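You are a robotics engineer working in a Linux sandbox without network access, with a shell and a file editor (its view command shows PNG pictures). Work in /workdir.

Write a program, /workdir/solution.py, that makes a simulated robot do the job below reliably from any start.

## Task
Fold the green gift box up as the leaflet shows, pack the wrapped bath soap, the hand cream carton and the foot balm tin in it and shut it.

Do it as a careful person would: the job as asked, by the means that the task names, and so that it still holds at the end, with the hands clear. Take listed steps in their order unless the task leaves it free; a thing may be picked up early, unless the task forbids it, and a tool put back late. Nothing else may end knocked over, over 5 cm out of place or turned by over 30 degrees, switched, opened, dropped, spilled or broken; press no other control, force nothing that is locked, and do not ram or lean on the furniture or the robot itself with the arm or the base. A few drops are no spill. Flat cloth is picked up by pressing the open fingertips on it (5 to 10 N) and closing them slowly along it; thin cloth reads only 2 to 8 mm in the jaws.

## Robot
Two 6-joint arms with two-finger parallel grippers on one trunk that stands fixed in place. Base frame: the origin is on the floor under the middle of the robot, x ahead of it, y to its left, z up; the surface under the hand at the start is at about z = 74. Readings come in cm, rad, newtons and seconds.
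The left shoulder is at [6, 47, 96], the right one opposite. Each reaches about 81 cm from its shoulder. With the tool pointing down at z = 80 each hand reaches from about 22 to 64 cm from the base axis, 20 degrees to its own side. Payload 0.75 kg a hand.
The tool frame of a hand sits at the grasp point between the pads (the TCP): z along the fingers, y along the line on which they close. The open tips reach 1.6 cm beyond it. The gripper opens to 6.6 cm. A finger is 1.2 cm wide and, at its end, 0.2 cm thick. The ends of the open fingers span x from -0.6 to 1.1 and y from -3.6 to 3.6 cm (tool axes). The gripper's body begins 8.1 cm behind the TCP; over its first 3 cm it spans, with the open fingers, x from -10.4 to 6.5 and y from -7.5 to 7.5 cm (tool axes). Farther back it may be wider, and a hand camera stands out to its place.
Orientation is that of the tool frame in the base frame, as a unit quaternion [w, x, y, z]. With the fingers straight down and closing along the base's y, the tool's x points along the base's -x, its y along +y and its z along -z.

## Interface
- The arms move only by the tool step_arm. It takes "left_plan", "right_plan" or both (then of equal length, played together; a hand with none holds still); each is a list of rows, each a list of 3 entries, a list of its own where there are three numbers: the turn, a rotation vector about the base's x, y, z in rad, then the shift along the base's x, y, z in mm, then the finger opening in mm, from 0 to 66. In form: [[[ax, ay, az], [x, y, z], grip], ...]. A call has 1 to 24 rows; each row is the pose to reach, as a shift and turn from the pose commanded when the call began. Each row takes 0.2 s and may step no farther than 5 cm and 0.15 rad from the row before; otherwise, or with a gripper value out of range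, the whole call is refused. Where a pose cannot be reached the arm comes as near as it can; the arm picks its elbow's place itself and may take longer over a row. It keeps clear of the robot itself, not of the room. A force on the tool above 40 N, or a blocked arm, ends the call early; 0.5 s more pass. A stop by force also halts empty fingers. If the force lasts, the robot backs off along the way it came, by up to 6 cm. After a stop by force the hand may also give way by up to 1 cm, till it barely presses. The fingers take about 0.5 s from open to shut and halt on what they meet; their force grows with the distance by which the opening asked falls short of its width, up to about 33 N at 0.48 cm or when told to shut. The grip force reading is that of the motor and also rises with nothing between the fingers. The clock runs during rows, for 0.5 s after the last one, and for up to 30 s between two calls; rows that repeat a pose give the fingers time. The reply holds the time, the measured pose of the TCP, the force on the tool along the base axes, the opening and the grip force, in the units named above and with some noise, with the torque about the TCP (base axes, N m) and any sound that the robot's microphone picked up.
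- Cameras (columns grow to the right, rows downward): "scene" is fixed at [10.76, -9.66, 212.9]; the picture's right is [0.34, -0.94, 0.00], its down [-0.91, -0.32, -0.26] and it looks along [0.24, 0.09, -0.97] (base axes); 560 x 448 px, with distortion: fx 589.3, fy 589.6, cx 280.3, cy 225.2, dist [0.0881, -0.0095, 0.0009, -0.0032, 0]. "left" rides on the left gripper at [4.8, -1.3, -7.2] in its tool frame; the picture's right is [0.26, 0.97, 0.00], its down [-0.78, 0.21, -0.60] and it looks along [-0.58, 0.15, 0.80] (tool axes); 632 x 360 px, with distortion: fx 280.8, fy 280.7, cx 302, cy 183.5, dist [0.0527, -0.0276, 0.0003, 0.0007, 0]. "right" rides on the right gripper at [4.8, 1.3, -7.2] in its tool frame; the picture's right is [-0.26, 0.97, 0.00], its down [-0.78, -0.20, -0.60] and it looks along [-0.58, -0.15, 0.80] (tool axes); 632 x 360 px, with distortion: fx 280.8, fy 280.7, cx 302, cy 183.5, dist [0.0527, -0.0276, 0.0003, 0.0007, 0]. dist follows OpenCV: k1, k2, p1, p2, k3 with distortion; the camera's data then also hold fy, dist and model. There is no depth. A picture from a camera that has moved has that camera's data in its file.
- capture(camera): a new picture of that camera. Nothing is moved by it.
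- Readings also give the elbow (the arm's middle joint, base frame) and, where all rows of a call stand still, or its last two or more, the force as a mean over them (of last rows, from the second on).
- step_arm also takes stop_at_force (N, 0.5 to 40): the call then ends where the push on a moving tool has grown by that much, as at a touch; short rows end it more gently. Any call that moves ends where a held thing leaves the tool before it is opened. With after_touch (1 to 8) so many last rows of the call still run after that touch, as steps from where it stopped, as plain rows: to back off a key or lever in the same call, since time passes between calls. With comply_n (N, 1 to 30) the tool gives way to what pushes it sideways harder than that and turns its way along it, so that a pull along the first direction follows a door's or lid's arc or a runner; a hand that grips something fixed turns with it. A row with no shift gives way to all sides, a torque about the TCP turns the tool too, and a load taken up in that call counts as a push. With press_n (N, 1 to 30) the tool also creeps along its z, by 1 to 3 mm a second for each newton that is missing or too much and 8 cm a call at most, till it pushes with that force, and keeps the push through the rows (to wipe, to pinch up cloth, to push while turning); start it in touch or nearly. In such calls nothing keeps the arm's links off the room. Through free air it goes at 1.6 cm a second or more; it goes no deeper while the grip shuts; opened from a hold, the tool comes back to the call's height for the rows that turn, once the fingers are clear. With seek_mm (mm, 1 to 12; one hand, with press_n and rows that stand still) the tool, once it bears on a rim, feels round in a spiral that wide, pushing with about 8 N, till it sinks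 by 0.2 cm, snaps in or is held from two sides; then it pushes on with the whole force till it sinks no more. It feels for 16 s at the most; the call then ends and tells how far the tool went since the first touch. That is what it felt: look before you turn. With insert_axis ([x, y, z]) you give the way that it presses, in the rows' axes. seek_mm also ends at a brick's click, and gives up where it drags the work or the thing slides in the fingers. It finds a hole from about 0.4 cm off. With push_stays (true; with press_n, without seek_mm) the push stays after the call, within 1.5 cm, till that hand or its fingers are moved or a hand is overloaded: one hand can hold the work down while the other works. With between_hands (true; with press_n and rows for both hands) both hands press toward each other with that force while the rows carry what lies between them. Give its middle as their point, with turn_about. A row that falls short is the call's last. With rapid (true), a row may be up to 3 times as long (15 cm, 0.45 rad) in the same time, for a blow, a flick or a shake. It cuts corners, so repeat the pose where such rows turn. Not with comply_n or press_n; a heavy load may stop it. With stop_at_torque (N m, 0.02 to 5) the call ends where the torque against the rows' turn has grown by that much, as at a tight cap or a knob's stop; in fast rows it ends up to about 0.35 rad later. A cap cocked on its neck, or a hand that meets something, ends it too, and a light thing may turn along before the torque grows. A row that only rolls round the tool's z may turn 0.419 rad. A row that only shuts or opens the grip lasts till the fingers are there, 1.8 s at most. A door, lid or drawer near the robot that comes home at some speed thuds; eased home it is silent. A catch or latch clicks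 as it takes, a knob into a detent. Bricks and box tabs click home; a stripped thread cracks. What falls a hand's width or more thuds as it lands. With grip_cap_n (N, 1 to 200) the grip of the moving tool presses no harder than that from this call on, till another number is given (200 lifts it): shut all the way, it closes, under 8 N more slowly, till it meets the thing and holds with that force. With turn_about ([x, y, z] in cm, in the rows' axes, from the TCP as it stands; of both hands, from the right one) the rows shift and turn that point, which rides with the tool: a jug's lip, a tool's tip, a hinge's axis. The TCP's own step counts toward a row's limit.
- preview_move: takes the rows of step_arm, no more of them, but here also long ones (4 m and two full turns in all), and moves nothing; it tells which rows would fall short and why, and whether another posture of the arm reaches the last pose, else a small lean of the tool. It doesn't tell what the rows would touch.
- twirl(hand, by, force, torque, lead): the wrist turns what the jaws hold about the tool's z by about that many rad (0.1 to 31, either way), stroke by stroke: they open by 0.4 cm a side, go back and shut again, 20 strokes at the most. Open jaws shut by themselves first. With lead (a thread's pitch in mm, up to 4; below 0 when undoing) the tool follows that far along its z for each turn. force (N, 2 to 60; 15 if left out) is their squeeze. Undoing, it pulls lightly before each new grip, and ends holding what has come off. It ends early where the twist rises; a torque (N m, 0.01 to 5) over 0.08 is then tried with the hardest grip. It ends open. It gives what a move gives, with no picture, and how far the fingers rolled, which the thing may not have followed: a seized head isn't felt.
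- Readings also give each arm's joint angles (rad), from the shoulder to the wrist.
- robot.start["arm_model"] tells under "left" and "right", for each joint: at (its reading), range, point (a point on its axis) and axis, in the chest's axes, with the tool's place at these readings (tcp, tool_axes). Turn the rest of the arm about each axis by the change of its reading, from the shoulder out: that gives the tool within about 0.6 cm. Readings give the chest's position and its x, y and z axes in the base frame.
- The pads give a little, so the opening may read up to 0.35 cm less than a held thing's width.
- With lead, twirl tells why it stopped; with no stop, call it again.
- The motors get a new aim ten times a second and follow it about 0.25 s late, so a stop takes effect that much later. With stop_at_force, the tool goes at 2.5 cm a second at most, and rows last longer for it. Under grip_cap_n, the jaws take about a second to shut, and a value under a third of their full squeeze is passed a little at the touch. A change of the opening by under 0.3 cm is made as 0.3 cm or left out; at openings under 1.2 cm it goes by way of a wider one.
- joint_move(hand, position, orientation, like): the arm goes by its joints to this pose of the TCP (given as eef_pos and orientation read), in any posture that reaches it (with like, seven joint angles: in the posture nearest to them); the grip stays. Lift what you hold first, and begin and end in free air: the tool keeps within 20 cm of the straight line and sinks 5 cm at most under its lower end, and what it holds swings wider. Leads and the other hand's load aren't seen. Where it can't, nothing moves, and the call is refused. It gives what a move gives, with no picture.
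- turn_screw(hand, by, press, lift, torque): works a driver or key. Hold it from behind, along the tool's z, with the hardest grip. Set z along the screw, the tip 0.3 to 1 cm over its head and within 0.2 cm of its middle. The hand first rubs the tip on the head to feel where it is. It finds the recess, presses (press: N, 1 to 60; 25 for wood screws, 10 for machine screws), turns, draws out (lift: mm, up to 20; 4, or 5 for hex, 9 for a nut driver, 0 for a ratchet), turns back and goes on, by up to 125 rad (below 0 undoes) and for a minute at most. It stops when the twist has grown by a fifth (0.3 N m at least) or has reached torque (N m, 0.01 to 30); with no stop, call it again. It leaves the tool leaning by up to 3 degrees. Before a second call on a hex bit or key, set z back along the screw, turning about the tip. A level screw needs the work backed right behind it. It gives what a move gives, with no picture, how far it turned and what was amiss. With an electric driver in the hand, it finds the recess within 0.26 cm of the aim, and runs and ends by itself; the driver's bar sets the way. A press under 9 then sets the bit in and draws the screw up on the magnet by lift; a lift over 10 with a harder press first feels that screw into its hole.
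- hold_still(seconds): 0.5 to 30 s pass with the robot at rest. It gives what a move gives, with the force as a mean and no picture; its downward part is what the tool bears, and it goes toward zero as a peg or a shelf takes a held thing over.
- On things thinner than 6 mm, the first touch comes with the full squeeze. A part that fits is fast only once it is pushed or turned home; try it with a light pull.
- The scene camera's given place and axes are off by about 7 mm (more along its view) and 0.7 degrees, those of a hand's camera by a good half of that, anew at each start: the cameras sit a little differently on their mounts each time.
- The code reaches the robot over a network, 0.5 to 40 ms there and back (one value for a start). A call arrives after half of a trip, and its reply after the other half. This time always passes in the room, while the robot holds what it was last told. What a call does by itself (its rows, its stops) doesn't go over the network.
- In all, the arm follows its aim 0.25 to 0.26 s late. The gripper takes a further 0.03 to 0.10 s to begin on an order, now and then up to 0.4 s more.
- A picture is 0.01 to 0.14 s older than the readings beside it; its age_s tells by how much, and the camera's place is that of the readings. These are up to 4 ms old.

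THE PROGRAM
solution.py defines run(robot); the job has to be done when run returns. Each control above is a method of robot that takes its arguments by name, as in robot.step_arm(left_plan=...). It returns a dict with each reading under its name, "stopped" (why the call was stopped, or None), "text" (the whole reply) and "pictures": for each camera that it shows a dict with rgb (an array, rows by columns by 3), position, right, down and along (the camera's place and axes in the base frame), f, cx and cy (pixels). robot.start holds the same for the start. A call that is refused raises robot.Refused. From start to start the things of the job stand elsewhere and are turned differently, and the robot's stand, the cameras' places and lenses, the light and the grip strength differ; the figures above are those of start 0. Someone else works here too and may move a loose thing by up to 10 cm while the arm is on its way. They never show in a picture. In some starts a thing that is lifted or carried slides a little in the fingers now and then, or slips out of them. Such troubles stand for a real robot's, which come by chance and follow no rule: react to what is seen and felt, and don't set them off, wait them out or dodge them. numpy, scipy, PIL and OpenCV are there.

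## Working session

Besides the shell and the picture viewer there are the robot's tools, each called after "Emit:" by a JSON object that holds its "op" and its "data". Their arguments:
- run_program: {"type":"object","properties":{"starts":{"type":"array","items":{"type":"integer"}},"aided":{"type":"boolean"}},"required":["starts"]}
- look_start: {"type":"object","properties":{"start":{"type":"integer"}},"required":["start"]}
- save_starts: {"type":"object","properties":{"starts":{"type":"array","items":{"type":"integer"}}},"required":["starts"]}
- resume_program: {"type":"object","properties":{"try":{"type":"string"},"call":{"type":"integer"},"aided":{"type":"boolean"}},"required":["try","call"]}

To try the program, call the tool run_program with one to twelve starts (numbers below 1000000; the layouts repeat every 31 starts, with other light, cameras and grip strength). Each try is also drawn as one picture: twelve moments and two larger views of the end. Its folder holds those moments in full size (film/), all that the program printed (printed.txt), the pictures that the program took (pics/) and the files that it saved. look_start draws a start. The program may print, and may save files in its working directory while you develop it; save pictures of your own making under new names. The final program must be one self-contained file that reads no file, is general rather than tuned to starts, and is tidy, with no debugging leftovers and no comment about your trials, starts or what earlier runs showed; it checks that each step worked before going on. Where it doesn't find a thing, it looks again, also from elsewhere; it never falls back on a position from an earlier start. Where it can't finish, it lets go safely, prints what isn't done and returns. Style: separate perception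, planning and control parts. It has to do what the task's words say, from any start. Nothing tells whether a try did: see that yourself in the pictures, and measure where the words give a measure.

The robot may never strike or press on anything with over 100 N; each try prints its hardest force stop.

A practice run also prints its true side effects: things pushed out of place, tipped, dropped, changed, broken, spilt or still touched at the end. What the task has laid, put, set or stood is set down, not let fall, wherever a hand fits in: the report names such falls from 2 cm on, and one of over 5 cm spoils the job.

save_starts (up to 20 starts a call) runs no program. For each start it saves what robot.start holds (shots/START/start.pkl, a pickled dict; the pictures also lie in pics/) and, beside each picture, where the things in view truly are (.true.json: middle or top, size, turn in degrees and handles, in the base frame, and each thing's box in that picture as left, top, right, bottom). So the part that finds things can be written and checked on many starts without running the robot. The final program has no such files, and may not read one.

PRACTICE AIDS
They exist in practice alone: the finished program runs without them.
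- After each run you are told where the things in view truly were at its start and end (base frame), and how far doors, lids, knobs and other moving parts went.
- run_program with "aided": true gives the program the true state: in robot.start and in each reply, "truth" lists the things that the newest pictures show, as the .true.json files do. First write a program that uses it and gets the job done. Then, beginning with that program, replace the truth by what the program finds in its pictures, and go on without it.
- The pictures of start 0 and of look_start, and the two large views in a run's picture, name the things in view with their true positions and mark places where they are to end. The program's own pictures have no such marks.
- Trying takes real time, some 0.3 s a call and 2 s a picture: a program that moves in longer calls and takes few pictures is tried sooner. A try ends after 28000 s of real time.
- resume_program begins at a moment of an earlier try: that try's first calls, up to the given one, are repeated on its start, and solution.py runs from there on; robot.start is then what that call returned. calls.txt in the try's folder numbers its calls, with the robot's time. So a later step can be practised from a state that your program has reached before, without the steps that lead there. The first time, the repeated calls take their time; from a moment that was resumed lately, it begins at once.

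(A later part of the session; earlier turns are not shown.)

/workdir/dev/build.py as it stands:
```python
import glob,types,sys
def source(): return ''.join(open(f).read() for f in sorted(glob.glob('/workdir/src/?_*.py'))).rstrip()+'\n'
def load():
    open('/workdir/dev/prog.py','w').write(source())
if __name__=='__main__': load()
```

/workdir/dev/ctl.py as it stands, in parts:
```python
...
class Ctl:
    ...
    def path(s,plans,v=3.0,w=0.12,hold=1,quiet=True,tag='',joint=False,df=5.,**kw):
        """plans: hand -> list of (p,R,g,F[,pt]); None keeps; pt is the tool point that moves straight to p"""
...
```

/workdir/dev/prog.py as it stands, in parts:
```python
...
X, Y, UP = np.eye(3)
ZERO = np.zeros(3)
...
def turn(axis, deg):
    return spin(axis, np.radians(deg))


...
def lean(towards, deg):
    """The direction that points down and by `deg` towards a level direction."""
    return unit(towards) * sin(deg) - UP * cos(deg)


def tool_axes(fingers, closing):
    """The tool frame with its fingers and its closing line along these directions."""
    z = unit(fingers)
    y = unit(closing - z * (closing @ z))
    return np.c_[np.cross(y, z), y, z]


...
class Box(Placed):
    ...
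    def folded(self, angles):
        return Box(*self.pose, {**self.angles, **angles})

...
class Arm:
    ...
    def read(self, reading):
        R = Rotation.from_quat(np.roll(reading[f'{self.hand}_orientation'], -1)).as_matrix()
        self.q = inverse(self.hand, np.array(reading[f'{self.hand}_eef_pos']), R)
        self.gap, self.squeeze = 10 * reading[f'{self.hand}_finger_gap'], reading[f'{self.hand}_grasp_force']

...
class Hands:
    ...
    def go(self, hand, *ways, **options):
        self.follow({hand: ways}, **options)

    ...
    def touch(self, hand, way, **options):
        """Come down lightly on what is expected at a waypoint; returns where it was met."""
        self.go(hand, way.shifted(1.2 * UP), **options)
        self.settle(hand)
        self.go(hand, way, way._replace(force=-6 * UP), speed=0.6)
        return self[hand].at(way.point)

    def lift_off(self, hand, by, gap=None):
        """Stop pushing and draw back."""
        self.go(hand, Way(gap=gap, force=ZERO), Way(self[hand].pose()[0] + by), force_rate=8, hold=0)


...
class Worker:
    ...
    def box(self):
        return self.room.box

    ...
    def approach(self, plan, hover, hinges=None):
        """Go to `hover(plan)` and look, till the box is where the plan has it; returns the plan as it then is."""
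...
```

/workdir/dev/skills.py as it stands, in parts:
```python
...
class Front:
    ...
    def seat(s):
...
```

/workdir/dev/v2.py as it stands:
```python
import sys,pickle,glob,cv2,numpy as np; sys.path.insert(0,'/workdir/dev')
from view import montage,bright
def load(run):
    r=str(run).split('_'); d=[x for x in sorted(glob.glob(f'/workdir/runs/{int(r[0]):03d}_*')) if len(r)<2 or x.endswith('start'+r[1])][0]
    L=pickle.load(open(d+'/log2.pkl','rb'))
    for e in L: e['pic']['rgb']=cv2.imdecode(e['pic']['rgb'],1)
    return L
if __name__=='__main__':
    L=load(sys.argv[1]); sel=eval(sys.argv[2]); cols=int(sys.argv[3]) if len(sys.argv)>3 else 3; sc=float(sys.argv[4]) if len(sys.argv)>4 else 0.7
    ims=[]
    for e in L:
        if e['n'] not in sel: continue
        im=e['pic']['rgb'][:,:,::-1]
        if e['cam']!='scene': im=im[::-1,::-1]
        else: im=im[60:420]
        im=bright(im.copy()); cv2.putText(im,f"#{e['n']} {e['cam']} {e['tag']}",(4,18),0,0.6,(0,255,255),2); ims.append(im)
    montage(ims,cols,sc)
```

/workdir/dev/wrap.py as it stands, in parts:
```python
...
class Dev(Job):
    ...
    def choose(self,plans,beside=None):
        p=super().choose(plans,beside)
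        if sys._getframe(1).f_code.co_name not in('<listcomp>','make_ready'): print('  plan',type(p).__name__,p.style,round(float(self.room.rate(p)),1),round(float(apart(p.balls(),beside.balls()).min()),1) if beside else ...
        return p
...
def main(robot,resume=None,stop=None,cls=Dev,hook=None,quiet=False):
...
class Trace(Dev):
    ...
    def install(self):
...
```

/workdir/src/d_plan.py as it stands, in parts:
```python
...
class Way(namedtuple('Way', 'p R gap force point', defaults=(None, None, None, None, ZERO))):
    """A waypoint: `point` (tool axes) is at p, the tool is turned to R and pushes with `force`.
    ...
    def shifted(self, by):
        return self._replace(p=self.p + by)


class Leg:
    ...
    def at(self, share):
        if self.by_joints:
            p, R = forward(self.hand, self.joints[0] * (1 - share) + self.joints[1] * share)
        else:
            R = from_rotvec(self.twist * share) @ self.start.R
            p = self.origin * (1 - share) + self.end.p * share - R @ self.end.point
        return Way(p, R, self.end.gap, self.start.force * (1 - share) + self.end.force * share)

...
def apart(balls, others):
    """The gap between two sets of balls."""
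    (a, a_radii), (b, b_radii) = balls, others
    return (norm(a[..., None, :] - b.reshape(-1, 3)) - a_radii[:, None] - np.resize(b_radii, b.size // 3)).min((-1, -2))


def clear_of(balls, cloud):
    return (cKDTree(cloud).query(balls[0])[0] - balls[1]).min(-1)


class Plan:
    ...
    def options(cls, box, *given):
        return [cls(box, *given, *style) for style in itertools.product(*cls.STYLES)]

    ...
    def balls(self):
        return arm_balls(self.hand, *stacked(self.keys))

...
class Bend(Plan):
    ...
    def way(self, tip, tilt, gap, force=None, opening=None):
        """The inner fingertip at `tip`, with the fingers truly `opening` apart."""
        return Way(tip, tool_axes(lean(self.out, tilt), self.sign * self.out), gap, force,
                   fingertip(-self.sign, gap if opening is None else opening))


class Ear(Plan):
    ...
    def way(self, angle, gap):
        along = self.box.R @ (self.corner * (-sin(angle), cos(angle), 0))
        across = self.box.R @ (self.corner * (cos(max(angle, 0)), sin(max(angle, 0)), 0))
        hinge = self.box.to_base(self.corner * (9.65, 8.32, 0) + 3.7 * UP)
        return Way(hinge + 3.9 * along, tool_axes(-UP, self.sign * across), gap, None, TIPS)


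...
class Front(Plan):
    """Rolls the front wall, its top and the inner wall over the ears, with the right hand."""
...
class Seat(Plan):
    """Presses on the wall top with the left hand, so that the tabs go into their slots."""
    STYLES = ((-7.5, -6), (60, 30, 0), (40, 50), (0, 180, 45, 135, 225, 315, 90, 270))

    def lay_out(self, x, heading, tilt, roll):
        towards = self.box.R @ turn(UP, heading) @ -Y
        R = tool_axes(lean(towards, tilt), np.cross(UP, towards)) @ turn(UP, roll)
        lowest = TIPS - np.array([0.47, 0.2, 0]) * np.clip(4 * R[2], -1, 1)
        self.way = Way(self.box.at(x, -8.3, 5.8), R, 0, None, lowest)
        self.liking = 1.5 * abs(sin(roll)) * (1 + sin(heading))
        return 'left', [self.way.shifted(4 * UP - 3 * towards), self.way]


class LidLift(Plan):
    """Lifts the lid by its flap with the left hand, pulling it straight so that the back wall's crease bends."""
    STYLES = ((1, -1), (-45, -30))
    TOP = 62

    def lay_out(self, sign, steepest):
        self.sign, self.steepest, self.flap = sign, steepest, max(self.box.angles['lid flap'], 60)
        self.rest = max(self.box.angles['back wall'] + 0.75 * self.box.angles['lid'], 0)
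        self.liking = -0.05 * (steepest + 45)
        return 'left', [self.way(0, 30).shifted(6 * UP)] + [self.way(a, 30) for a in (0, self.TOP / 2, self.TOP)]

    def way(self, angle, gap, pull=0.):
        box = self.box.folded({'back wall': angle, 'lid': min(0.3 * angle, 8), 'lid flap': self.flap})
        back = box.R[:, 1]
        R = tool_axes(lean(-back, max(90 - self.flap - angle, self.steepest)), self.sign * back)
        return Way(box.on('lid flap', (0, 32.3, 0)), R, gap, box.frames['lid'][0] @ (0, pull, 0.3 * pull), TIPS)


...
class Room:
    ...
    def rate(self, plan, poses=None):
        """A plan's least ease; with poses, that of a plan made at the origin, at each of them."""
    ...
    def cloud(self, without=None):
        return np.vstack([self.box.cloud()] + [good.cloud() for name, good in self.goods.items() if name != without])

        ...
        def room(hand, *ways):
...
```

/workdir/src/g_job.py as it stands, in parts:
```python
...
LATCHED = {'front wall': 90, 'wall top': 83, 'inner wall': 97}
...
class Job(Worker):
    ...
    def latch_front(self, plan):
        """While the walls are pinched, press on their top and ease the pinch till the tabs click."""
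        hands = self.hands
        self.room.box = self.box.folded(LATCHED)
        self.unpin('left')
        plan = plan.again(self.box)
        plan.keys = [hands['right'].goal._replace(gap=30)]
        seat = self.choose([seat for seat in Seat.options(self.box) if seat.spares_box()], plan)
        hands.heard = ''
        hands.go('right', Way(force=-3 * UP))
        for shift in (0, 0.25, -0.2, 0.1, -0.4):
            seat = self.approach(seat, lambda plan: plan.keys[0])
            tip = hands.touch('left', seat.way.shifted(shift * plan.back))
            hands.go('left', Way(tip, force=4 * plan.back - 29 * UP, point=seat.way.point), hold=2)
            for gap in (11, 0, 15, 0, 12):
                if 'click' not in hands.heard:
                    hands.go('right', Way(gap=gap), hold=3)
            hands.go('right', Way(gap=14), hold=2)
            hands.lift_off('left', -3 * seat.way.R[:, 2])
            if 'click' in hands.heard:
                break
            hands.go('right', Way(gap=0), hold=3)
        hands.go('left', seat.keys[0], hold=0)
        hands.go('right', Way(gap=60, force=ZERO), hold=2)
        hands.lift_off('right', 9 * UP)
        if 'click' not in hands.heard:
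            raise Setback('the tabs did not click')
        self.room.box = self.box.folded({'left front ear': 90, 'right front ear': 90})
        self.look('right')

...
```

Emit:
{"op": "resume_program", "data": {"try": "083_start26", "call": 346, "aided": true}}

```text
start 26: the program ran to its end; ended at 673 s after 89 calls; force stops 0; side effects: gb box is still touched; gb box front is still touched; gb box roll is still touched; gb box inner is still touched; picture: runs/086_start26/film.png
truly, at the start (base frame, cm): green gift box middle [43.5, 16.5, 74.1], turned 0.0 degrees; wrapped bath soap middle [48.9, -17.0, 75.1], turned -152.0 degrees; green gift box inside top [43.5, 16.7, 74.3], turned 0.0 degrees; hand cream carton middle [35.0, -32.4, 75.1], turned 73.0 degrees; foot balm tin middle [38.2, -21.6, 75.1], turned 2.0 degrees; green gift box left front ear middle [31.2, 5.3, 74.1], turned to -0.0 degrees (shut 90.0, open 0.0); green gift box left side middle [31.2, 16.6, 74.1], turned to 0.0 degrees (shut 90.0, open 0.0); green gift box front wall middle [43.5, 5.2, 74.1], turned to -0.0 degrees (shut 90.0, open 0.0); green gift box wall top middle [43.4, 2.2, 74.1], turned to -0.0 degrees (shut 90.0, open 0.0); green gift box inner wall middle [43.4, -0.8, 74.1], turned to -0.0 degrees (shut 90.0, open 0.0); green gift box left back ear middle [31.3, 27.9, 74.1], turned to 0.0 degrees (shut 90.0, open 0.0); green gift box back wall middle [43.6, 27.8, 74.1], turned to -0.0 degrees (shut 90.0, open 0.0); green gift box right front ear middle [55.8, 5.1, 74.1], turned to -0.0 degrees (shut 90.0, open 0.0); green gift box right side middle [55.9, 16.4, 74.1], turned to 0.0 degrees (shut 90.0, open 0.0); green gift box right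 back ear middle [55.9, 27.7, 74.1], turned to 0.0 degrees (shut 90.0, open 0.0); green gift box left lid wing middle [32.5, 39.1, 74.1], turned to 0.0 degrees (shut 90.0, open 0.0)
truly, at the end (base frame, cm): green gift box middle [35.8, 6.1, 78.1], turned -29.0 degrees; wrapped bath soap middle [45.2, -37.6, 75.1], turned -180.0 degrees; green gift box inside top [35.9, 6.3, 78.3], turned -29.0 degrees; foot balm tin middle [59.1, -37.3, 75.1], turned -98.0 degrees; green gift box left front ear middle [26.2, 2.0, 81.8], turned to 89.7 degrees (shut 90.0, open 0.0); green gift box front wall middle [31.9, -1.6, 80.7], turned to 90.1 degrees (shut 90.0, open 0.0); green gift box inner wall middle [32.2, -1.1, 81.0], turned to 113.1 degrees (shut 90.0, open 0.0); green gift box wall top middle [32.4, -1.5, 83.5], turned to 66.8 degrees (shut 90.0, open 0.0); green gift box left side middle [27.8, 10.6, 82.3], turned to 88.2 degrees (shut 90.0, open 0.0); green gift box right side middle [44.5, 1.2, 79.3], turned to 88.2 degrees (shut 90.0, open 0.0); green gift box left back ear middle [34.4, 16.5, 81.9], turned to 88.5 degrees (shut 90.0, open 0.0); green gift box right back ear middle [46.1, 9.9, 79.9], turned to 88.9 degrees (shut 90.0, open 0.0); green gift box back wall middle [41.4, 16.0, 78.1], turned to -2.1 degrees (shut 90.0, open 0.0); green gift box lid middle [46.6, 25.4, 77.7], turned to -0.8 degrees (shut 90.0, open 0.0); green gift box left lid wing middle [37.1, 31.2, 79.4], turned to 0.3 degrees (shut 90.0, open 0.0); green gift box right lid wing middle [56.5, 20.3, 76.0], turned to 1.4 degrees (shut 90.0, open 0.0)
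truly, parts that move: green gift box left front ear turns from 90 (shut) to 0 (open) degrees: -0 at the start, -0 to 90.1 on the way, 89.7 at the end; green gift box left side turns from 90 (shut) to 0 (open) degrees: 0 at the start, 0 to 88.5 on the way, 88.2 at the end; green gift box front wall turns from 90 (shut) to 0 (open) degrees: -0 at the start, -0 to 90.5 on the way, 90.1 at the end; green gift box wall top turns from 90 (shut) to 0 (open) degrees: -0 at the start, -0 to 73 on the way, 66.8 at the end; green gift box inner wall turns from 90 (shut) to 0 (open) degrees: -0 at the start, -0 to 115.6 on the way, 113.1 at the end; green gift box left back ear turns from 90 (shut) to 0 (open) degrees: 0 at the start, 0 to 88.9 on the way, 88.5 at the end; green gift box back wall turns from 90 (shut) to 0 (open) degrees: -0 at the start, -2.1 to 3.1 on the way, -2.1 at the end; green gift box right front ear turns from 90 (shut) to 0 (open) degrees: -0 at the start, -0 to 89.8 on the way, 89.8 at the end
0
      #389 L1961 r +[ 2.25 -7.66  1.6 ] -[ 2.26 -8.49  1.6 ] g8/0/25 F[-2 -1  2] T[38.4   0.5  -9.66] fw=90 wt=70 iw=110
      #391 L1961 r +[ 2.24 -7.25  1.59] -[ 2.26 -8.83  1.59] g16/15/1 F[0 2 3] T[38.4   0.5  -9.79] fw=90 wt=66 iw=108
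      #393 L1961 r +[ 2.22 -7.66  1.58] -[ 2.24 -8.49  1.58] g8/0/25 F[-1  0  1] T[38.4   0.5  -9.66] fw=90 wt=68 iw=112
      #395 L1961 r +[ 2.21 -7.48  1.57] -[ 2.22 -8.74  1.58] g13/12/1 F[-2 -1  1] T[ 38.5    0.5  -10.03] fw=90 wt=65 iw=111
      #397 L1962 r +[ 2.2  -7.48  1.57] -[ 2.21 -8.74  1.58] g13/14/1 F[-2  0  1] T[ 38.4    0.5  -10.05] fw=90 wt=65 iw=111
      #399 L1458 l +[-7.26 -5.71  6.25] -[-7.26 -5.71  6.25] g0/0/20 F[ 1 -4 -3] T[38.3   0.3  -9.74] fw=90 wt=65 iw=110
      #401 L1966 r +[ 2.21 -7.8   1.55] -[ 2.22 -8.66  1.56] g9/0/12 F[0 0 5] T[38.4  0.4 -9.7] fw=90 wt=66 iw=114
  #404 approach l [ 39.   -0.1 -10.4] e[ 0.6 -0.5 -0.7]  trim[-0.3  0.3  0. ]0.8 w0.028
      #409 L1958 l +[-6.08 -8.6   5.84] -[-6.08 -8.6   5.84] g0/0/20 F[  3 -10  25] T[38.4   0.4  -9.72] fw=90 wt=70 iw=110
      #411 L1961 r +[ 2.19 -7.44  1.48] -[ 2.21 -8.56  1.49] g11/11/2 F[-2  0  1] T[38.4   0.5  -9.72] fw=90 wt=69 iw=110
      #413 L1961 r +[ 2.19 -7.57  1.47] -[ 2.2  -8.4   1.48] g8/0/25 F[0 2 4] T[38.4   0.5  -9.73] fw=90 wt=70 iw=110
      #415 L1961 r +[ 2.18 -7.43  1.38] -[ 2.2  -8.98  1.4 ] g16/15/0 F[-1 -1  2] T[38.4   0.5  -9.77] fw=90 wt=69 iw=110
      #417 L1961 r +[ 2.15 -7.7   1.38] -[ 2.16 -8.53  1.39] g8/0/25 F[-2 -1  2] T[ 38.4    0.4  -10.59] fw=90 wt=70 iw=110
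      #419 L1961 r +[ 2.17 -7.51  1.35] -[ 2.19 -8.77  1.37] g13/12/0 F[0 1 1] T[ 38.4    0.4  -10.62] fw=90 wt=69 iw=110
      #421 L1962 r +[ 2.17 -7.52  1.35] -[ 2.19 -8.78  1.37] g13/14/0 F[-1  1  1] T[ 38.4    0.4  -10.62] fw=90 wt=69 iw=110
      #423 L1458 l +[-7.62 -7.26  7.55] -[-7.62 -7.26  7.55] g0/0/21 F[ 4 -8 -6] T[ 37.6    1.1  -15.66] fw=90 wt=66 iw=111
      #425 L1966 r +[ 1.35 -7.15  1.37] -[ 1.37 -8.09  1.38] g9/0/25 F[-5  1  4] T[ 37.4    1.3  -14.98] fw=90 wt=68 iw=112
    bearings left [ 0.2  0.5 -1.5]
  #429 approach l [ 37.8   2.5 -15.3] e[ 1.3  0.  -0.8]  trim[-0.6  0.3  0.1]1.0 w0.053
  #432 approach l [ 37.4   4.4 -21.7] e[ 1.6  0.  -0.2]  trim[-0.5  0.5 -0.2]1.1 w0.060
  #435 approach l [ 38.2   6.3 -28.9] e[ 2.4  0.2 -0.2]  trim[-0.2  0.9 -0. ]1.0 w0.051
FAILED Setback('the box has been moved')
travel err [0.5 1.3 1.6] [-0.  -0.  -0.3]
#435 [56s] bw=-2 fw=90 iw=113 lbe=88 lfe=90 ls=88 rbe=89 rfe=90 rs=88 wt=67
```

```bash
cd /workdir; cut -c1-150 runs/086_start26/printed.txt | sed 's/^ *//' | head -19; python3 dev/v2.py 86 "[353,404,429,432]" 2 0.9
```

```text
plan Front (1,) 6.5 
#348 L1458 l +[ 0.03 11.67  9.3 ] -[ 0.03 11.67  9.3 ] g0/0/20 F[ 0  0 -3] T[38.6   1.1  -9.91] fw=90 wt=64 iw=116
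plan Seat (-6, 60, 50, 270) 1.7 3.1
#350 L1954 r +[ 1.71 -7.37  2.31] -[ 1.72 -8.2   2.31] g8/0/25 F[-2 -2  7] T[38.5   1.   -9.73] fw=90 wt=64 iw=116
#354 approach l [ 39.2   0.5 -10.5] e[ 0.7 -0.5 -0.9]  trim[-0.4  0.3  0.1]0.6 w0.027
#361 L1958 l +[-5.42 -6.61  4.05] -[-5.42 -6.61  4.05] g0/0/20 F[ 2 -1 22] T[38.5   1.   -9.71] fw=90 wt=68 iw=112
#363 L1961 r +[ 2.26 -7.5   1.98] -[ 2.28 -8.69  1.97] g12/11/0 F[2 4 4] T[ 38.6    0.9  -10.29] fw=90 wt=65 iw=111
#365 L1961 r +[ 2.25 -7.73  1.93] -[ 2.26 -8.56  1.92] g8/0/26 F[0 3 5] T[ 38.6    0.9  -10.14] fw=90 wt=70 iw=110
#367 L1961 r +[ 2.21 -7.36  1.91] -[ 2.24 -8.94  1.9 ] g16/15/2 F[0 2 2] T[ 38.6    0.9  -10.19] fw=90 wt=66 iw=108
#369 L1961 r +[ 2.19 -7.79  1.86] -[ 2.2  -8.62  1.85] g8/0/24 F[0 2 4] T[ 38.6    0.8  -10.47] fw=90 wt=70 iw=110
#371 L1961 r +[ 2.17 -7.56  1.8 ] -[ 2.19 -8.86  1.79] g13/12/1 F[0 2 2] T[ 38.6    0.7  -10.96] fw=90 wt=66 iw=109
#373 L1962 r +[ 2.17 -7.56  1.78] -[ 2.19 -8.86  1.77] g13/14/1 F[2 2 3] T[ 38.6    0.7  -10.96] fw=90 wt=66 iw=109
#375 L1458 l +[-7.05 -5.74  6.39] -[-7.05 -5.74  6.39] g0/0/20 F[ 2 -5 -3] T[38.5   0.5  -9.96] fw=90 wt=66 iw=108
#377 L1966 r +[ 2.27 -8.01  1.67] -[ 2.28 -8.87  1.67] g9/0/16 F[ 0 -1  2] T[38.5   0.6  -9.49] fw=90 wt=70 iw=110
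#380 approach l [ 39.1   0.1 -10.4] e[ 0.6 -0.5 -0.9]  trim[-0.4  0.3  0.2]0.8 w0.024
#385 L1958 l +[-5.41 -6.61  4.17] -[-5.41 -6.61  4.17] g0/0/20 F[ 1 -1 25] T[38.4   0.6  -9.51] fw=90 wt=73 iw=107
#387 L1961 r +[ 2.27 -7.48  1.63] -[ 2.29 -8.63  1.63] g12/11/1 F[1 3 2] T[38.4   0.6  -9.63] fw=90 wt=68 iw=110
#389 L1961 r +[ 2.25 -7.66  1.6 ] -[ 2.26 -8.49  1.6 ] g8/0/25 F[-2 -1  2] T[38.4   0.5  -9.66] fw=90 wt=70 iw=110
#391 L1961 r +[ 2.24 -7.25  1.59] -[ 2.26 -8.83  1.59] g16/15/1 F[0 2 3] T[38.4   0.5  -9.79] fw=90 wt=66 iw=108
```

View /workdir/tmp/v.png

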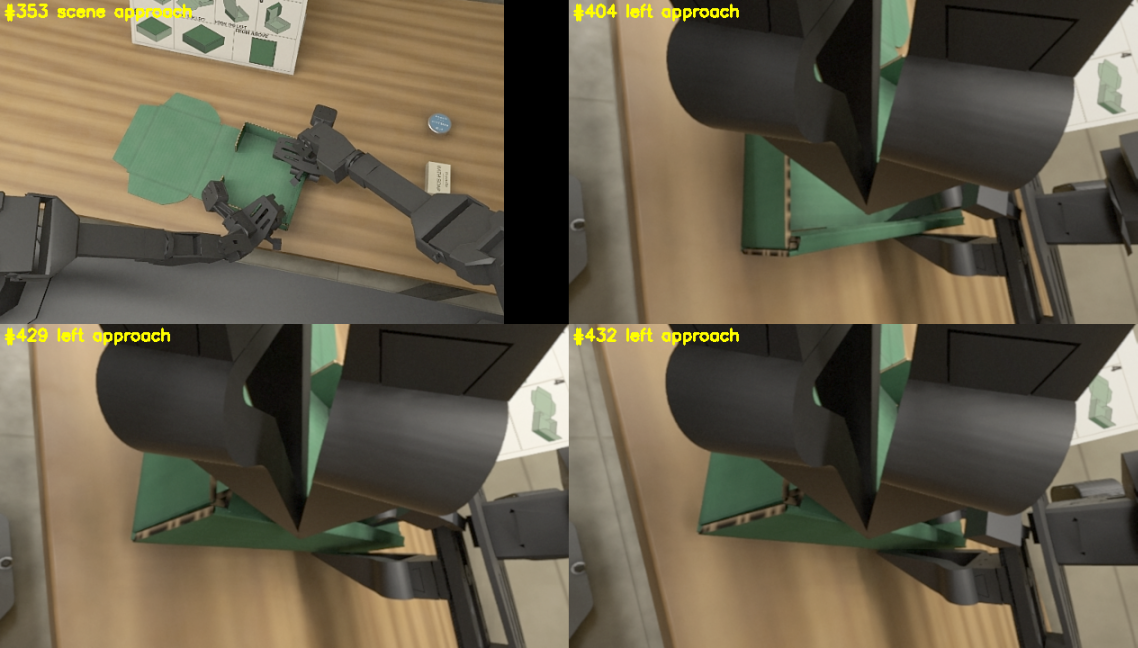

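```bash
cd /workdir; python3 - <<'E'
s=open('src/d_plan.py').read()
a=s.index('    """Presses on the wall top with the left hand'); b=s.index("class LidLift")
s=s[:a]+'''    """Presses on the wall top with the flat back of a left finger, so that the tabs go into their slots."""
    STYLES = ((-7, -5.5, -4), (0, -12, 12, 40), (64,), (1, -1))

    def lay_out(self, x, heading, tilt, sign):
        towards = self.box.R @ turn(UP, heading) @ -Y
        R = tool_axes(lean(towards, tilt), sign * UP)
        self.way = Way(self.box.at(x, -8.1, 5.85), R, 0, None, np.array([0.3, -0.62 * sign, 0.6]))
        return 'left', [self.way.shifted(4 * UP - 3 * towards), self.way]


'''+s[b:]
open('src/d_plan.py','w').write(s)
s=open('src/g_job.py').read()
s=s.replace("for shift in (0, 0.25, -0.2, 0.1, -0.4):","for shift in (0, -0.4, 0.3):").replace("force=4 * plan.back - 29 * UP","force=-29 * UP").replace("hands.lift_off('left', -3 * seat.way.R[:, 2])","hands.lift_off('left', 3 * UP)")
open('src/g_job.py','w').write(s)
E
python3 dev/build.py
cat > solution.py <<'E'
import sys; sys.path.insert(0,'/workdir/dev')
from wrap import *
def hook(J):
    J.room.box=J.box.folded(LATCHED); plan=Front(J.box,1); plan.keys=[J.hands['right'].goal._replace(gap=30)]
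    for o in Seat.options(J.box):
        m,r=o.balls(); print(o.style,round(float(J.room.rate(o)),1),round(float(apart(o.balls(),plan.balls()).min()),1),round(float(clear_of((m[:,[2,5,*range(6,len(r))]],r[[2,5,*range(6,len(r))]]),J.box.cloud()).min()),1),end='; ')
    T.install(J); J.latch_front(J.choose(Front.options(J.box)))
class T(Trace):
    who=('roll_front','latch_front','lift_off'); cam='left'; show=('front wall','wall top','inner wall')
def run(robot): main(robot,resume=(83,346),cls=T,hook=hook)
E
```

```text
(no output)
```

Emit:
{"op": "resume_program", "data": {"try": "083_start26", "call": 346, "aided": true}}

```text
start 26: the program ran to its end; ended at 640 s after 53 calls; force stops 0; side effects: none; picture: runs/087_start26/film.png
truly, at the start (base frame, cm): green gift box middle [43.5, 16.5, 74.1], turned 0.0 degrees; wrapped bath soap middle [48.9, -17.0, 75.1], turned -152.0 degrees; green gift box inside top [43.5, 16.7, 74.3], turned 0.0 degrees; hand cream carton middle [35.0, -32.4, 75.1], turned 73.0 degrees; foot balm tin middle [38.2, -21.6, 75.1], turned 2.0 degrees; green gift box left front ear middle [31.2, 5.3, 74.1], turned to -0.0 degrees (shut 90.0, open 0.0); green gift box left side middle [31.2, 16.6, 74.1], turned to 0.0 degrees (shut 90.0, open 0.0); green gift box front wall middle [43.5, 5.2, 74.1], turned to -0.0 degrees (shut 90.0, open 0.0); green gift box wall top middle [43.4, 2.2, 74.1], turned to -0.0 degrees (shut 90.0, open 0.0); green gift box inner wall middle [43.4, -0.8, 74.1], turned to -0.0 degrees (shut 90.0, open 0.0); green gift box left back ear middle [31.3, 27.9, 74.1], turned to 0.0 degrees (shut 90.0, open 0.0); green gift box back wall middle [43.6, 27.8, 74.1], turned to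 -0.0 degrees (shut 90.0, open 0.0); green gift box right front ear middle [55.8, 5.1, 74.1], turned to -0.0 degrees (shut 90.0, open 0.0); green gift box right side middle [55.9, 16.4, 74.1], turned to 0.0 degrees (shut 90.0, open 0.0); green gift box right back ear middle [55.9, 27.7, 74.1], turned to 0.0 degrees (shut 90.0, open 0.0); green gift box left lid wing middle [32.5, 39.1, 74.1], turned to 0.0 degrees (shut 90.0, open 0.0)
truly, at the end (base frame, cm): green gift box middle [38.6, 0.5, 74.2], turned -11.0 degrees; wrapped bath soap middle [45.2, -37.6, 75.1], turned -180.0 degrees; green gift box inside top [38.7, 0.7, 74.3], turned -11.0 degrees; hand cream carton middle [31.1, -43.7, 75.1], turned 0.0 degrees; foot balm tin middle [59.1, -37.3, 75.1], turned -98.0 degrees; green gift box wall top middle [37.0, -7.7, 79.5], turned to 84.9 degrees (shut 90.0, open 0.0); green gift box left front ear middle [30.4, -6.4, 76.8], turned to 89.6 degrees (shut 90.0, open 0.0); green gift box inner wall middle [37.1, -7.3, 76.9], turned to 94.3 degrees (shut 90.0, open 0.0); green gift box front wall middle [37.0, -8.0, 76.8], turned to 89.5 degrees (shut 90.0, open 0.0); green gift box left side middle [29.1, 2.3, 76.8], turned to 89.0 degrees (shut 90.0, open 0.0); green gift box right side middle [48.1, -1.3, 76.8], turned to 89.0 degrees (shut 90.0, open 0.0); green gift box left back ear middle [33.6, 10.0, 76.9], turned to 88.7 degrees (shut 90.0, open 0.0); green gift box right back ear middle [46.8, 7.5, 76.9], turned to 89.0 degrees (shut 90.0, open 0.0); green gift box back wall middle [40.8, 11.6, 74.2], turned to -0.0 degrees (shut 90.0, open 0.0); green gift box left lid wing middle [31.8, 24.7, 74.2], turned to 0.1 degrees (shut 90.0, open 0.0);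 green gift box lid middle [42.8, 22.3, 74.1], turned to 0.0 degrees (shut 90.0, open 0.0)
truly, parts that move: green gift box left front ear turns from 90 (shut) to 0 (open) degrees: -0 at the start, -0 to 90.2 on the way, 89.6 at the end; green gift box left side turns from 90 (shut) to 0 (open) degrees: 0 at the start, 0 to 89 on the way, 89 at the end; green gift box front wall turns from 90 (shut) to 0 (open) degrees: -0 at the start, -0 to 90.5 on the way, 89.5 at the end; green gift box wall top turns from 90 (shut) to 0 (open) degrees: -0 at the start, -0 to 85 on the way, 84.9 at the end; green gift box inner wall turns from 90 (shut) to 0 (open) degrees: -0 at the start, -0 to 115.6 on the way, 94.3 at the end; green gift box left back ear turns from 90 (shut) to 0 (open) degrees: 0 at the start, 0 to 88.9 on the way, 88.7 at the end; green gift box back wall turns from 90 (shut) to 0 (open) degrees: -0 at the start, -0.6 to -0 on the way, -0 at the end; green gift box right front ear turns from 90 (shut) to 0 (open) degrees: -0 at the start, -0 to 89.8 on the way, 89.8 at the end
   #350 L1952 r +[ 1.72 -7.36  2.31] -[ 1.73 -8.19  2.31] g8/0/24 F[-2  0  8] T[38.5   1.   -9.77] fw=90 wt=64 iw=116
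  #354 approach l [ 39.2   0.5 -10.4] e[ 0.7 -0.5 -0.8]  trim[-0.3  0.5 -0. ]0.9 w0.018
      #361 L1956 l +[-6.34 -8.81  5.94] -[-6.34 -8.81  5.94] g0/0/20 F[ 4 -6 28] T[38.5   1.   -9.61] fw=90 wt=66 iw=114
      #363 L1959 r +[ 2.14 -7.64  1.87] -[ 2.15 -8.58  1.86] g9/11/22 F[1 2 6] T[ 38.6    0.9  -10.36] fw=90 wt=69 iw=109
      #365 L1959 r +[ 2.14 -7.65  1.87] -[ 2.15 -8.59  1.86] g9/0/21 F[2 2 6] T[ 38.6    0.9  -10.37] fw=90 wt=69 iw=109
      #367 L1959 r +[ 2.14 -7.62  1.65] -[ 2.16 -9.17  1.65] g16/15/1 F[0 0 2] T[ 38.6    0.9  -10.37] fw=90 wt=69 iw=109
      #369 L1959 r +[ 2.11 -7.91  1.65] -[ 2.12 -8.85  1.65] g9/0/25 F[-1  0  4] T[ 38.7    0.6  -11.63] fw=90 wt=69 iw=110
      #371 L1959 r +[ 2.12 -7.85  1.56] -[ 2.14 -9.11  1.57] g13/12/1 F[0 1 2] T[ 38.7    0.6  -11.68] fw=90 wt=69 iw=110
      #373 L1960 r +[ 2.12 -7.85  1.55] -[ 2.14 -9.11  1.56] g13/14/1 F[-1  0  2] T[ 38.7    0.6  -11.68] fw=90 wt=69 iw=110
      #375 L1456 l +[-6.54 -8.75  9.06] -[-6.54 -8.75  9.06] g0/0/19 F[ 2 -3 -2] T[ 38.7    0.5  -12.05] fw=90 wt=68 iw=108
      #377 L1964 r +[ 2.21 -8.11  1.53] -[ 2.22 -8.94  1.53] g8/0/25 F[-1 -2  3] T[ 38.6    0.5  -10.94] fw=90 wt=69 iw=111
  #380 approach l [ 39.3   0.  -11.7] e[ 0.7 -0.5 -0.8]  trim[-0.3  0.4 -0.1]1.0 w0.017
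      #385 L1956 l +[-6.17 -9.18  5.8 ] -[-6.17 -9.18  5.8 ] g0/0/19 F[ 0  0 31] T[ 38.6    0.5  -10.88] fw=90 wt=70 iw=110
    !386 ['heard: click, click']
      #387 L1959 r +[ 2.25 -7.5   1.49] -[ 2.29 -8.65  1.49] g12/11/0 F[0 0 0] T[ 38.6    0.5  -10.88] fw=90 wt=85 iw=95
      #389 L1960 r +[ 2.21 -7.45  1.35] -[ 2.26 -8.89  1.36] g14/14/0 F[1 2 0] T[ 38.6    0.5  -10.88] fw=90 wt=85 iw=94
      #391 L1456 l +[-6.04 -9.17  8.65] -[-6.04 -9.17  8.65] g0/0/20 F[ 1 -4 -3] T[ 38.6    0.5  -10.88] fw=90 wt=85 iw=94
      #393 L1965 l +[-8.05 -6.78 10.16] -[-8.05 -6.78 10.16] g0/0/20 F[ 2 -4 -3] T[ 38.6    0.5  -10.88] fw=90 wt=85 iw=94
      #395 L1966 r +[ 2.24 -5.    1.88] -[  2.43 -11.05   1.9 ] g60/60/0 F[ 0  1 -3] T[ 38.6    0.5  -10.88] fw=90 wt=85 iw=94
      #397 L1456 r +[ 1.33 -5.03 10.36] -[  1.55 -11.07  10.34] g60/60/0 F[ 0  0 -2] T[ 38.6    0.5  -10.88] fw=90 wt=85 iw=94
  #399 latch_front r [ 39.2   0.  -11.8] e[ 0.6 -0.5 -0.9]  trim[-0.1 -0.1  0.2]0.4 w0.005
travel err [0.3 0.4 0.4] [-0.2  0.1 -0.2]
#399 [30s] fw=90 iw=94 lbe=89 lfe=90 ls=89 rbe=89 rfe=90 rs=89 wt=85
```

```bash
cd /workdir; python3 - <<'E'
s=open('src/g_job.py').read()
a=s.index("        hands.heard = ''\n        hands.go('right', Way(force=-3 * UP))"); b=s.index("        hands.go('right', Way(gap=60, force=ZERO), hold=2)")
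s=s[:a]+'''        hands.heard = ''
        hands.go('right', Way(force=-UP))
        high = hands['right'].goal
        for shift in (0, -0.4, 0.3):
            seat = self.approach(seat, lambda plan: plan.keys[0])
            tip = hands.touch('left', seat.way.shifted(shift * plan.back))
            hands.go('left', Way(tip, force=-28 * UP, point=seat.way.point), hold=2)
            for _ in range(2):
                if 'click' not in hands.heard:
                    hands.go('right', Way(gap=0), hold=3, grip_cap_n=15)
                    hands.go('right', Way(high.p - UP, force=-20 * UP), speed=0.3, force_rate=4, hold=2)
                    hands.go('right', Way(gap=15, force=ZERO), hold=2, force_rate=10, grip_cap_n=200)
                    hands.go('right', high._replace(gap=15), high, hold=3)
            hands.lift_off('left', 3 * UP)
            if 'click' in hands.heard:
                break
        hands.go('left', seat.keys[0], hold=0)
'''+s[b:]
open('src/g_job.py','w').write(s)
E
python3 dev/build.py; head -3 runs/087_start26/printed.txt | cut -c1-900
cat > solution.py <<'E'
import sys; sys.path.insert(0,'/workdir/dev')
from wrap import *
def hook(J):
    T.install(J); J.latch_front(J.choose(Front.options(J.box)))
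class T(Trace):
    who=('roll_front','latch_front'); cam='left'; show=('front wall','wall top','inner wall')
def run(robot): main(robot,resume=(83,346),cls=T,hook=hook)
E
```

```text
(-7, 0, 64, 1) 3.5 2.3 0.4; (-7, 0, 64, -1) 8.7 -0.8 1.3; (-7, -12, 64, 1) 6.2 1.3 1.5; (-7, -12, 64, -1) 9.0 -3.1 2.4; (-7, 12, 64, 1) 1.1 2.9 -1.4; (-7, 12, 64, -1) 7.4 1.7 -0.7; (-7, 40, 64, 1) -2.7 4.2 -0.5; (-7, 40, 64, -1) 1.6 3.6 -0.8; (-5.5, 0, 64, 1) 5.0 1.0 1.8; (-5.5, 0, 64, -1) 9.6 -1.0 2.5; (-5.5, -12, 64, 1) 7.7 0.3 2.8; (-5.5, -12, 64, -1) 8.2 -2.5 2.7; (-5.5, 12, 64, 1) 2.5 1.6 -0.3; (-5.5, 12, 64, -1) 8.6 0.9 0.6; (-5.5, 40, 64, 1) -1.7 2.8 -0.6; (-5.5, 40, 64, -1) 1.9 2.2 -0.4; (-4, 0, 64, 1) 6.5 -0.1 2.6; (-4, 0, 64, -1) 9.5 -0.8 2.8; (-4, -12, 64, 1) 7.7 -0.7 2.6; (-4, -12, 64, -1) 7.4 -1.4 2.6; (-4, 12, 64, 1) 4.0 0.4 1.1; (-4, 12, 64, -1) 8.8 -0.2 2.0; (-4, 40, 64, 1) -1.2 1.4 -1.1; (-4, 40, 64, -1) 0.7 0.9 -1.4;   plan Front (1,) 6.5 
      #348 L1456 l +[ 0.03 11.82  9.3 ] -[ 0.03 11.82  9.3 ] g0/0/20 F[ 0  0 -3] T[38.6   1.1  -9.91] fw=90 wt=64 iw=116
  plan Seat (-7, 40, 64, -1) 1.6 3.6
```

Emit:
{"op": "resume_program", "data": {"try": "083_start26", "call": 346, "aided": true}}

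```text
start 26: the program ran to its end; ended at 625 s after 30 calls; force stops 0; side effects: gb box front is still touched; gb box roll is still touched; picture: runs/088_start26/film.png
truly, at the start (base frame, cm): green gift box middle [43.5, 16.5, 74.1], turned 0.0 degrees; wrapped bath soap middle [48.9, -17.0, 75.1], turned -152.0 degrees; green gift box inside top [43.5, 16.7, 74.3], turned 0.0 degrees; hand cream carton middle [35.0, -32.4, 75.1], turned 73.0 degrees; foot balm tin middle [38.2, -21.6, 75.1], turned 2.0 degrees; green gift box left front ear middle [31.2, 5.3, 74.1], turned to -0.0 degrees (shut 90.0, open 0.0); green gift box left side middle [31.2, 16.6, 74.1], turned to 0.0 degrees (shut 90.0, open 0.0); green gift box front wall middle [43.5, 5.2, 74.1], turned to -0.0 degrees (shut 90.0, open 0.0); green gift box wall top middle [43.4, 2.2, 74.1], turned to -0.0 degrees (shut 90.0, open 0.0); green gift box inner wall middle [43.4, -0.8, 74.1], turned to -0.0 degrees (shut 90.0, open 0.0); green gift box left back ear middle [31.3, 27.9, 74.1], turned to 0.0 degrees (shut 90.0, open 0.0); green gift box back wall middle [43.6, 27.8, 74.1], turned to -0.0 degrees (shut 90.0, open 0.0); green gift box right front ear middle [55.8, 5.1, 74.1], turned to -0.0 degrees (shut 90.0, open 0.0); green gift box right side middle [55.9, 16.4, 74.1], turned to 0.0 degrees (shut 90.0, open 0.0); green gift box right back ear middle [55.9, 27.7, 74.1], turned to 0.0 degrees (shut 90.0, open 0.0); green gift box left lid wing middle [32.5, 39.1, 74.1], turned to 0.0 degrees (shut 90.0, open 0.0)
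truly, at the end (base frame, cm): green gift box middle [36.8, 2.5, 77.4], turned -10.0 degrees; wrapped bath soap middle [45.2, -37.6, 75.1], turned -180.0 degrees; green gift box inside top [36.8, 2.7, 77.5], turned -10.0 degrees; hand cream carton middle [31.1, -43.7, 75.1], turned 0.0 degrees; foot balm tin middle [59.1, -37.3, 75.1], turned -98.0 degrees; green gift box left front ear middle [28.8, -4.1, 81.3], turned to 89.6 degrees (shut 90.0, open 0.0); green gift box wall top middle [35.6, -5.0, 83.7], turned to 86.5 degrees (shut 90.0, open 0.0); green gift box front wall middle [35.4, -5.6, 81.2], turned to 89.5 degrees (shut 90.0, open 0.0); green gift box inner wall middle [35.5, -4.9, 81.1], turned to 92.7 degrees (shut 90.0, open 0.0); green gift box left side middle [27.3, 4.5, 80.2], turned to 89.2 degrees (shut 90.0, open 0.0); green gift box right side middle [46.4, 1.2, 79.8], turned to 89.2 degrees (shut 90.0, open 0.0); green gift box left back ear middle [31.6, 12.2, 79.1], turned to 88.8 degrees (shut 90.0, open 0.0); green gift box right back ear middle [44.9, 9.9, 78.8], turned to 89.0 degrees (shut 90.0, open 0.0); green gift box back wall middle [38.7, 13.6, 76.0], turned to 1.6 degrees (shut 90.0, open 0.0); green gift box left lid wing middle [29.4, 26.5, 75.3], turned to 0.2 degrees (shut 90.0, open 0.0); green gift box lid middle [40.5, 24.2, 75.1], turned to 2.1 degrees (shut 90.0, open 0.0)
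truly, parts that move: green gift box left front ear turns from 90 (shut) to 0 (open) degrees: -0 at the start, -0 to 90 on the way, 89.6 at the end; green gift box left side turns from 90 (shut) to 0 (open) degrees: 0 at the start, 0 to 89.2 on the way, 89.2 at the end; green gift box front wall turns from 90 (shut) to 0 (open) degrees: -0 at the start, -0 to 90.5 on the way, 89.5 at the end; green gift box wall top turns from 90 (shut) to 0 (open) degrees: -0 at the start, -0 to 88.8 on the way, 86.5 at the end; green gift box inner wall turns from 90 (shut) to 0 (open) degrees: -0 at the start, -0 to 115.6 on the way, 92.7 at the end; green gift box left back ear turns from 90 (shut) to 0 (open) degrees: 0 at the start, 0 to 88.9 on the way, 88.8 at the end; green gift box back wall turns from 90 (shut) to 0 (open) degrees: -0 at the start, -0.9 to 1.6 on the way, 1.6 at the end; green gift box right front ear turns from 90 (shut) to 0 (open) degrees: -0 at the start, -0 to 89.8 on the way, 89.8 at the end
  plan Front (1,) 6.5 
  plan Seat (-7, 40, 64, -1) 1.6 3.6
      #349 L1952 r +[ 1.68 -7.49  2.3 ] -[ 1.69 -8.32  2.3 ] g8/0/25 F[-2  0  2] T[38.4   0.9  -9.41] fw=90 wt=64 iw=116
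  #353 approach l [ 39.1   0.3 -10.1] e[ 0.7 -0.5 -0.8]  trim[-0.2  0.3 -0.2]0.9 w0.018
      #360 L1957 l +[-6.27 -8.81  5.8 ] -[-6.27 -8.81  5.8 ] g0/0/20 F[ 2 -6 28] T[38.4   0.8  -9.34] fw=90 wt=65 iw=115
      #362 L1960 r +[ 2.22 -7.59  2.23] -[ 2.23 -8.45  2.22] g9/0/16 F[0 0 2] T[38.4   0.8  -9.35] fw=90 wt=69 iw=111
    !363 ['heard: click, click']
      #364 L1961 r +[ 2.32 -7.63  0.97] -[ 2.33 -8.53  0.97] g9/0/14 F[ 2  2 20] T[38.4   0.8  -9.51] fw=90 wt=88 iw=93
      #366 L1962 r +[ 2.27 -7.29  0.81] -[ 2.28 -8.8   0.8 ] g15/15/0 F[-1  1 -3] T[38.5   0.8  -9.55] fw=90 wt=88 iw=91
      #368 L1963 r +[ 2.22 -7.73  0.99] -[ 2.23 -8.56  0.99] g8/0/26 F[ 2  2 -5] T[ 38.5    0.7  -10.02] fw=90 wt=89 iw=92
      #371 L1967 l +[-8.17 -6.36  8.68] -[-8.17 -6.36  8.68] g0/0/20 F[  8 -13 -13] T[36.7   3.4  -9.48] fw=90 wt=89 iw=92
      #373 L1968 r +[ 2.24 -4.06  3.48] -[  2.31 -10.06   3.29] g60/60/0 F[0 3 3] T[37.  3. -9.] fw=90 wt=86 iw=93
  #376 latch_front r [38.5  2.  -8.6] e[ 1.7 -0.5  1.1]  trim[-0.7 -0.  -1. ]1.2 w0.007
travel err [0.4 0.4 0.4] [-0.2  0.1 -0.3]
#376 [24s] bw=2 fw=90 iw=93 lbe=89 lfe=90 ls=89 l=2 rbe=89 rfe=90 rs=89 wt=86
```

```bash
cd /workdir; cat > solution.py <<'E'
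import sys; sys.path.insert(0,'/workdir/dev')
from wrap import *
def hook(J):
    T.install(J); latch_front(J)
def latch_front(J):
    hands=J.hands; high=hands['right'].goal._replace(force=ZERO)
    for cap in (15,19,23,27):
        hands.go('right', Way(gap=0), hold=3, grip_cap_n=cap)
        hands.go('right', Way(high.p - UP, force=-(1.3*cap) * UP), speed=0.3, force_rate=4, hold=2)
        if 'click' in hands.heard: break
        hands.go('right', Way(gap=15, force=ZERO), hold=2, force_rate=10)
        hands.go('right', high._replace(gap=15), high, hold=3)
class T(Trace):
    who=('roll_front','latch_front'); cam='right'; show=('front wall','wall top','inner wall')
def run(robot): main(robot,resume=(83,346),cls=T,hook=hook)
E
```

```text
(no output)
```

Emit:
{"op": "resume_program", "data": {"try": "083_start26", "call": 346, "aided": true}}

```text
start 26: the program ran to its end; ended at 622 s after 32 calls; force stops 0; side effects: gb box front is still touched; gb box inner is still touched; gb box back is still touched; picture: runs/089_start26/film.png
truly, at the start (base frame, cm): green gift box middle [43.5, 16.5, 74.1], turned 0.0 degrees; wrapped bath soap middle [48.9, -17.0, 75.1], turned -152.0 degrees; green gift box inside top [43.5, 16.7, 74.3], turned 0.0 degrees; hand cream carton middle [35.0, -32.4, 75.1], turned 73.0 degrees; foot balm tin middle [38.2, -21.6, 75.1], turned 2.0 degrees; green gift box left front ear middle [31.2, 5.3, 74.1], turned to -0.0 degrees (shut 90.0, open 0.0); green gift box left side middle [31.2, 16.6, 74.1], turned to 0.0 degrees (shut 90.0, open 0.0); green gift box front wall middle [43.5, 5.2, 74.1], turned to -0.0 degrees (shut 90.0, open 0.0); green gift box wall top middle [43.4, 2.2, 74.1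], turned to -0.0 degrees (shut 90.0, open 0.0); green gift box inner wall middle [43.4, -0.8, 74.1], turned to -0.0 degrees (shut 90.0, open 0.0); green gift box left back ear middle [31.3, 27.9, 74.1], turned to 0.0 degrees (shut 90.0, open 0.0); green gift box back wall middle [43.6, 27.8, 74.1], turned to -0.0 degrees (shut 90.0, open 0.0); green gift box right front ear middle [55.8, 5.1, 74.1], turned to -0.0 degrees (shut 90.0, open 0.0); green gift box right side middle [55.9, 16.4, 74.1], turned to 0.0 degrees (shut 90.0, open 0.0); green gift box right back ear middle [55.9, 27.7, 74.1], turned to 0.0 degrees (shut 90.0, open 0.0); green gift box left lid wing middle [32.5, 39.1, 74.1], turned to 0.0 degrees (shut 90.0, open 0.0)
truly, at the end (base frame, cm): green gift box middle [38.7, 0.5, 74.4], turned -11.0 degrees; wrapped bath soap middle [45.2, -37.6, 75.1], turned -180.0 degrees; green gift box inside top [38.7, 0.7, 74.5], turned -11.0 degrees; foot balm tin middle [59.1, -37.3, 75.1], turned -98.0 degrees; green gift box back wall middle [40.8, 11.7, 74.1], turned to 1.5 degrees (shut 90.0, open 0.0); green gift box inner wall middle [37.2, -7.3, 77.5], turned to 111.5 degrees (shut 90.0, open 0.0); green gift box front wall middle [37.1, -7.9, 77.3], turned to 90.0 degrees (shut 90.0, open 0.0); green gift box right front ear middle [43.8, -8.9, 77.3], turned to 89.6 degrees (shut 90.0, open 0.0); green gift box wall top middle [37.2, -7.5, 80.0], turned to 68.5 degrees (shut 90.0, open 0.0); green gift box right back ear middle [46.9, 7.6, 76.9], turned to 89.0 degrees (shut 90.0, open 0.0); green gift box left back ear middle [33.5, 10.1, 76.9], turned to 88.9 degrees (shut 90.0, open 0.0); green gift box lid middle [42.7, 22.3, 74.2], turned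 to 0.2 degrees (shut 90.0, open 0.0); green gift box right side middle [48.3, -1.2, 77.0], turned to 88.3 degrees (shut 90.0, open 0.0); green gift box right lid wing middle [53.9, 20.5, 74.2], turned to 0.4 degrees (shut 90.0, open 0.0); green gift box left side middle [29.1, 2.4, 77.0], turned to 88.3 degrees (shut 90.0, open 0.0); green gift box left lid wing middle [31.7, 24.7, 74.2], turned to 0.2 degrees (shut 90.0, open 0.0)
truly, parts that move: green gift box left front ear turns from 90 (shut) to 0 (open) degrees: -0 at the start, -0 to -0 on the way, -0 at the end; green gift box left side turns from 90 (shut) to 0 (open) degrees: 0 at the start, 0 to 88.6 on the way, 88.3 at the end; green gift box front wall turns from 90 (shut) to 0 (open) degrees: -0 at the start, -0 to 90.3 on the way, 90 at the end; green gift box wall top turns from 90 (shut) to 0 (open) degrees: -0 at the start, -0 to 73.3 on the way, 68.5 at the end; green gift box inner wall turns from 90 (shut) to 0 (open) degrees: -0 at the start, -0 to 115.3 on the way, 111.5 at the end; green gift box left back ear turns from 90 (shut) to 0 (open) degrees: 0 at the start, 0 to 88.9 on the way, 88.9 at the end; green gift box back wall turns from 90 (shut) to 0 (open) degrees: -0 at the start, -0 to 5.9 on the way, 1.5 at the end; green gift box right front ear turns from 90 (shut) to 0 (open) degrees: -0 at the start, -0 to 89.8 on the way, 89.6 at the end
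      #348 L8 r +[ 1.94 -7.66  2.29] -[ 1.95 -8.49  2.29] g8/0/16 F[3 1 1] T[ 38.8    0.6  -10.25] fw=90 wt=64 iw=115
      #350 L9 r +[ 2.02 -7.64  1.1 ] -[ 2.02 -8.54  1.1 ] g9/0/15 F[ 1  0 22] T[ 38.8    0.6  -10.23] fw=90 wt=73 iw=107
      #352 L11 r +[ 1.7  -7.    0.89] -[ 1.72 -8.55  0.88] g16/15/1 F[0 1 0] T[ 38.8   0.6 -10.2] fw=90 wt=67 iw=106
      #354 L12 r +[ 1.7  -7.46  1.76] -[ 1.71 -8.4   1.76] g9/0/16 F[ 3  4 -5] T[ 38.8    0.7  -10.27] fw=90 wt=68 iw=112
      #356 L8 r +[ 1.7  -7.46  1.78] -[ 1.71 -8.4   1.78] g9/0/17 F[ 2  4 -5] T[ 38.8    0.7  -10.23] fw=90 wt=68 iw=112
      #358 L9 r +[ 1.57 -7.81  0.08] -[ 1.58 -8.67  0.08] g9/0/18 F[ 4  5 17] T[ 38.6    0.6  -10.65] fw=90 wt=69 iw=111
      #360 L11 r +[ 1.66 -7.09  1.01] -[ 1.69 -8.57  1.01] g15/15/2 F[ 0  2 -3] T[ 38.7    0.6  -10.59] fw=90 wt=66 iw=107
      #362 L12 r +[ 1.72 -7.54  1.86] -[ 1.73 -8.48  1.86] g9/0/16 F[ 1  2 -4] T[ 38.7   0.6 -10.5] fw=90 wt=69 iw=111
      #364 L8 r +[ 1.72 -7.53  1.9 ] -[ 1.73 -8.47  1.91] g9/0/17 F[ 1  2 -4] T[ 38.7   0.6 -10.5] fw=90 wt=68 iw=112
      #366 L9 r +[ 1.65 -7.89  0.18] -[ 1.66 -8.72  0.18] g8/0/25 F[ 1  2 22] T[ 38.6    0.5  -10.85] fw=90 wt=70 iw=110
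      #368 L11 r +[ 1.81 -7.12  0.79] -[ 1.83 -8.63  0.79] g15/15/2 F[0 2 0] T[ 38.7    0.6  -10.48] fw=90 wt=67 iw=106
      #370 L12 r +[ 1.88 -7.64  1.58] -[ 1.89 -8.5   1.58] g9/0/25 F[ 1  2 -5] T[ 38.7    0.6  -10.35] fw=90 wt=69 iw=111
      #372 L8 r +[ 1.88 -7.63  1.63] -[ 1.89 -8.49  1.63] g9/0/25 F[ 1  2 -5] T[ 38.7    0.6  -10.41] fw=90 wt=69 iw=111
      #374 L9 r +[ 1.79 -7.91  0.25] -[ 1.79 -8.74  0.25] g8/0/25 F[ 6  6 29] T[ 38.6    0.5  -10.79] fw=90 wt=71 iw=109
      #376 L11 r +[ 1.94 -7.29  0.88] -[ 1.95 -8.8   0.88] g15/15/0 F[ 1  0 -3] T[ 38.6   0.5 -10.8] fw=90 wt=70 iw=108
      #378 L12 r +[ 2.03 -7.77  1.67] -[ 2.04 -8.6   1.68] g8/0/25 F[ 2  2 -4] T[ 38.7    0.5  -10.56] fw=90 wt=68 iw=112
#378 [19s] fw=90 iw=112 lbe=89 lfe=94 ls=88 rbe=89 rfe=90 rs=88 wt=68
```

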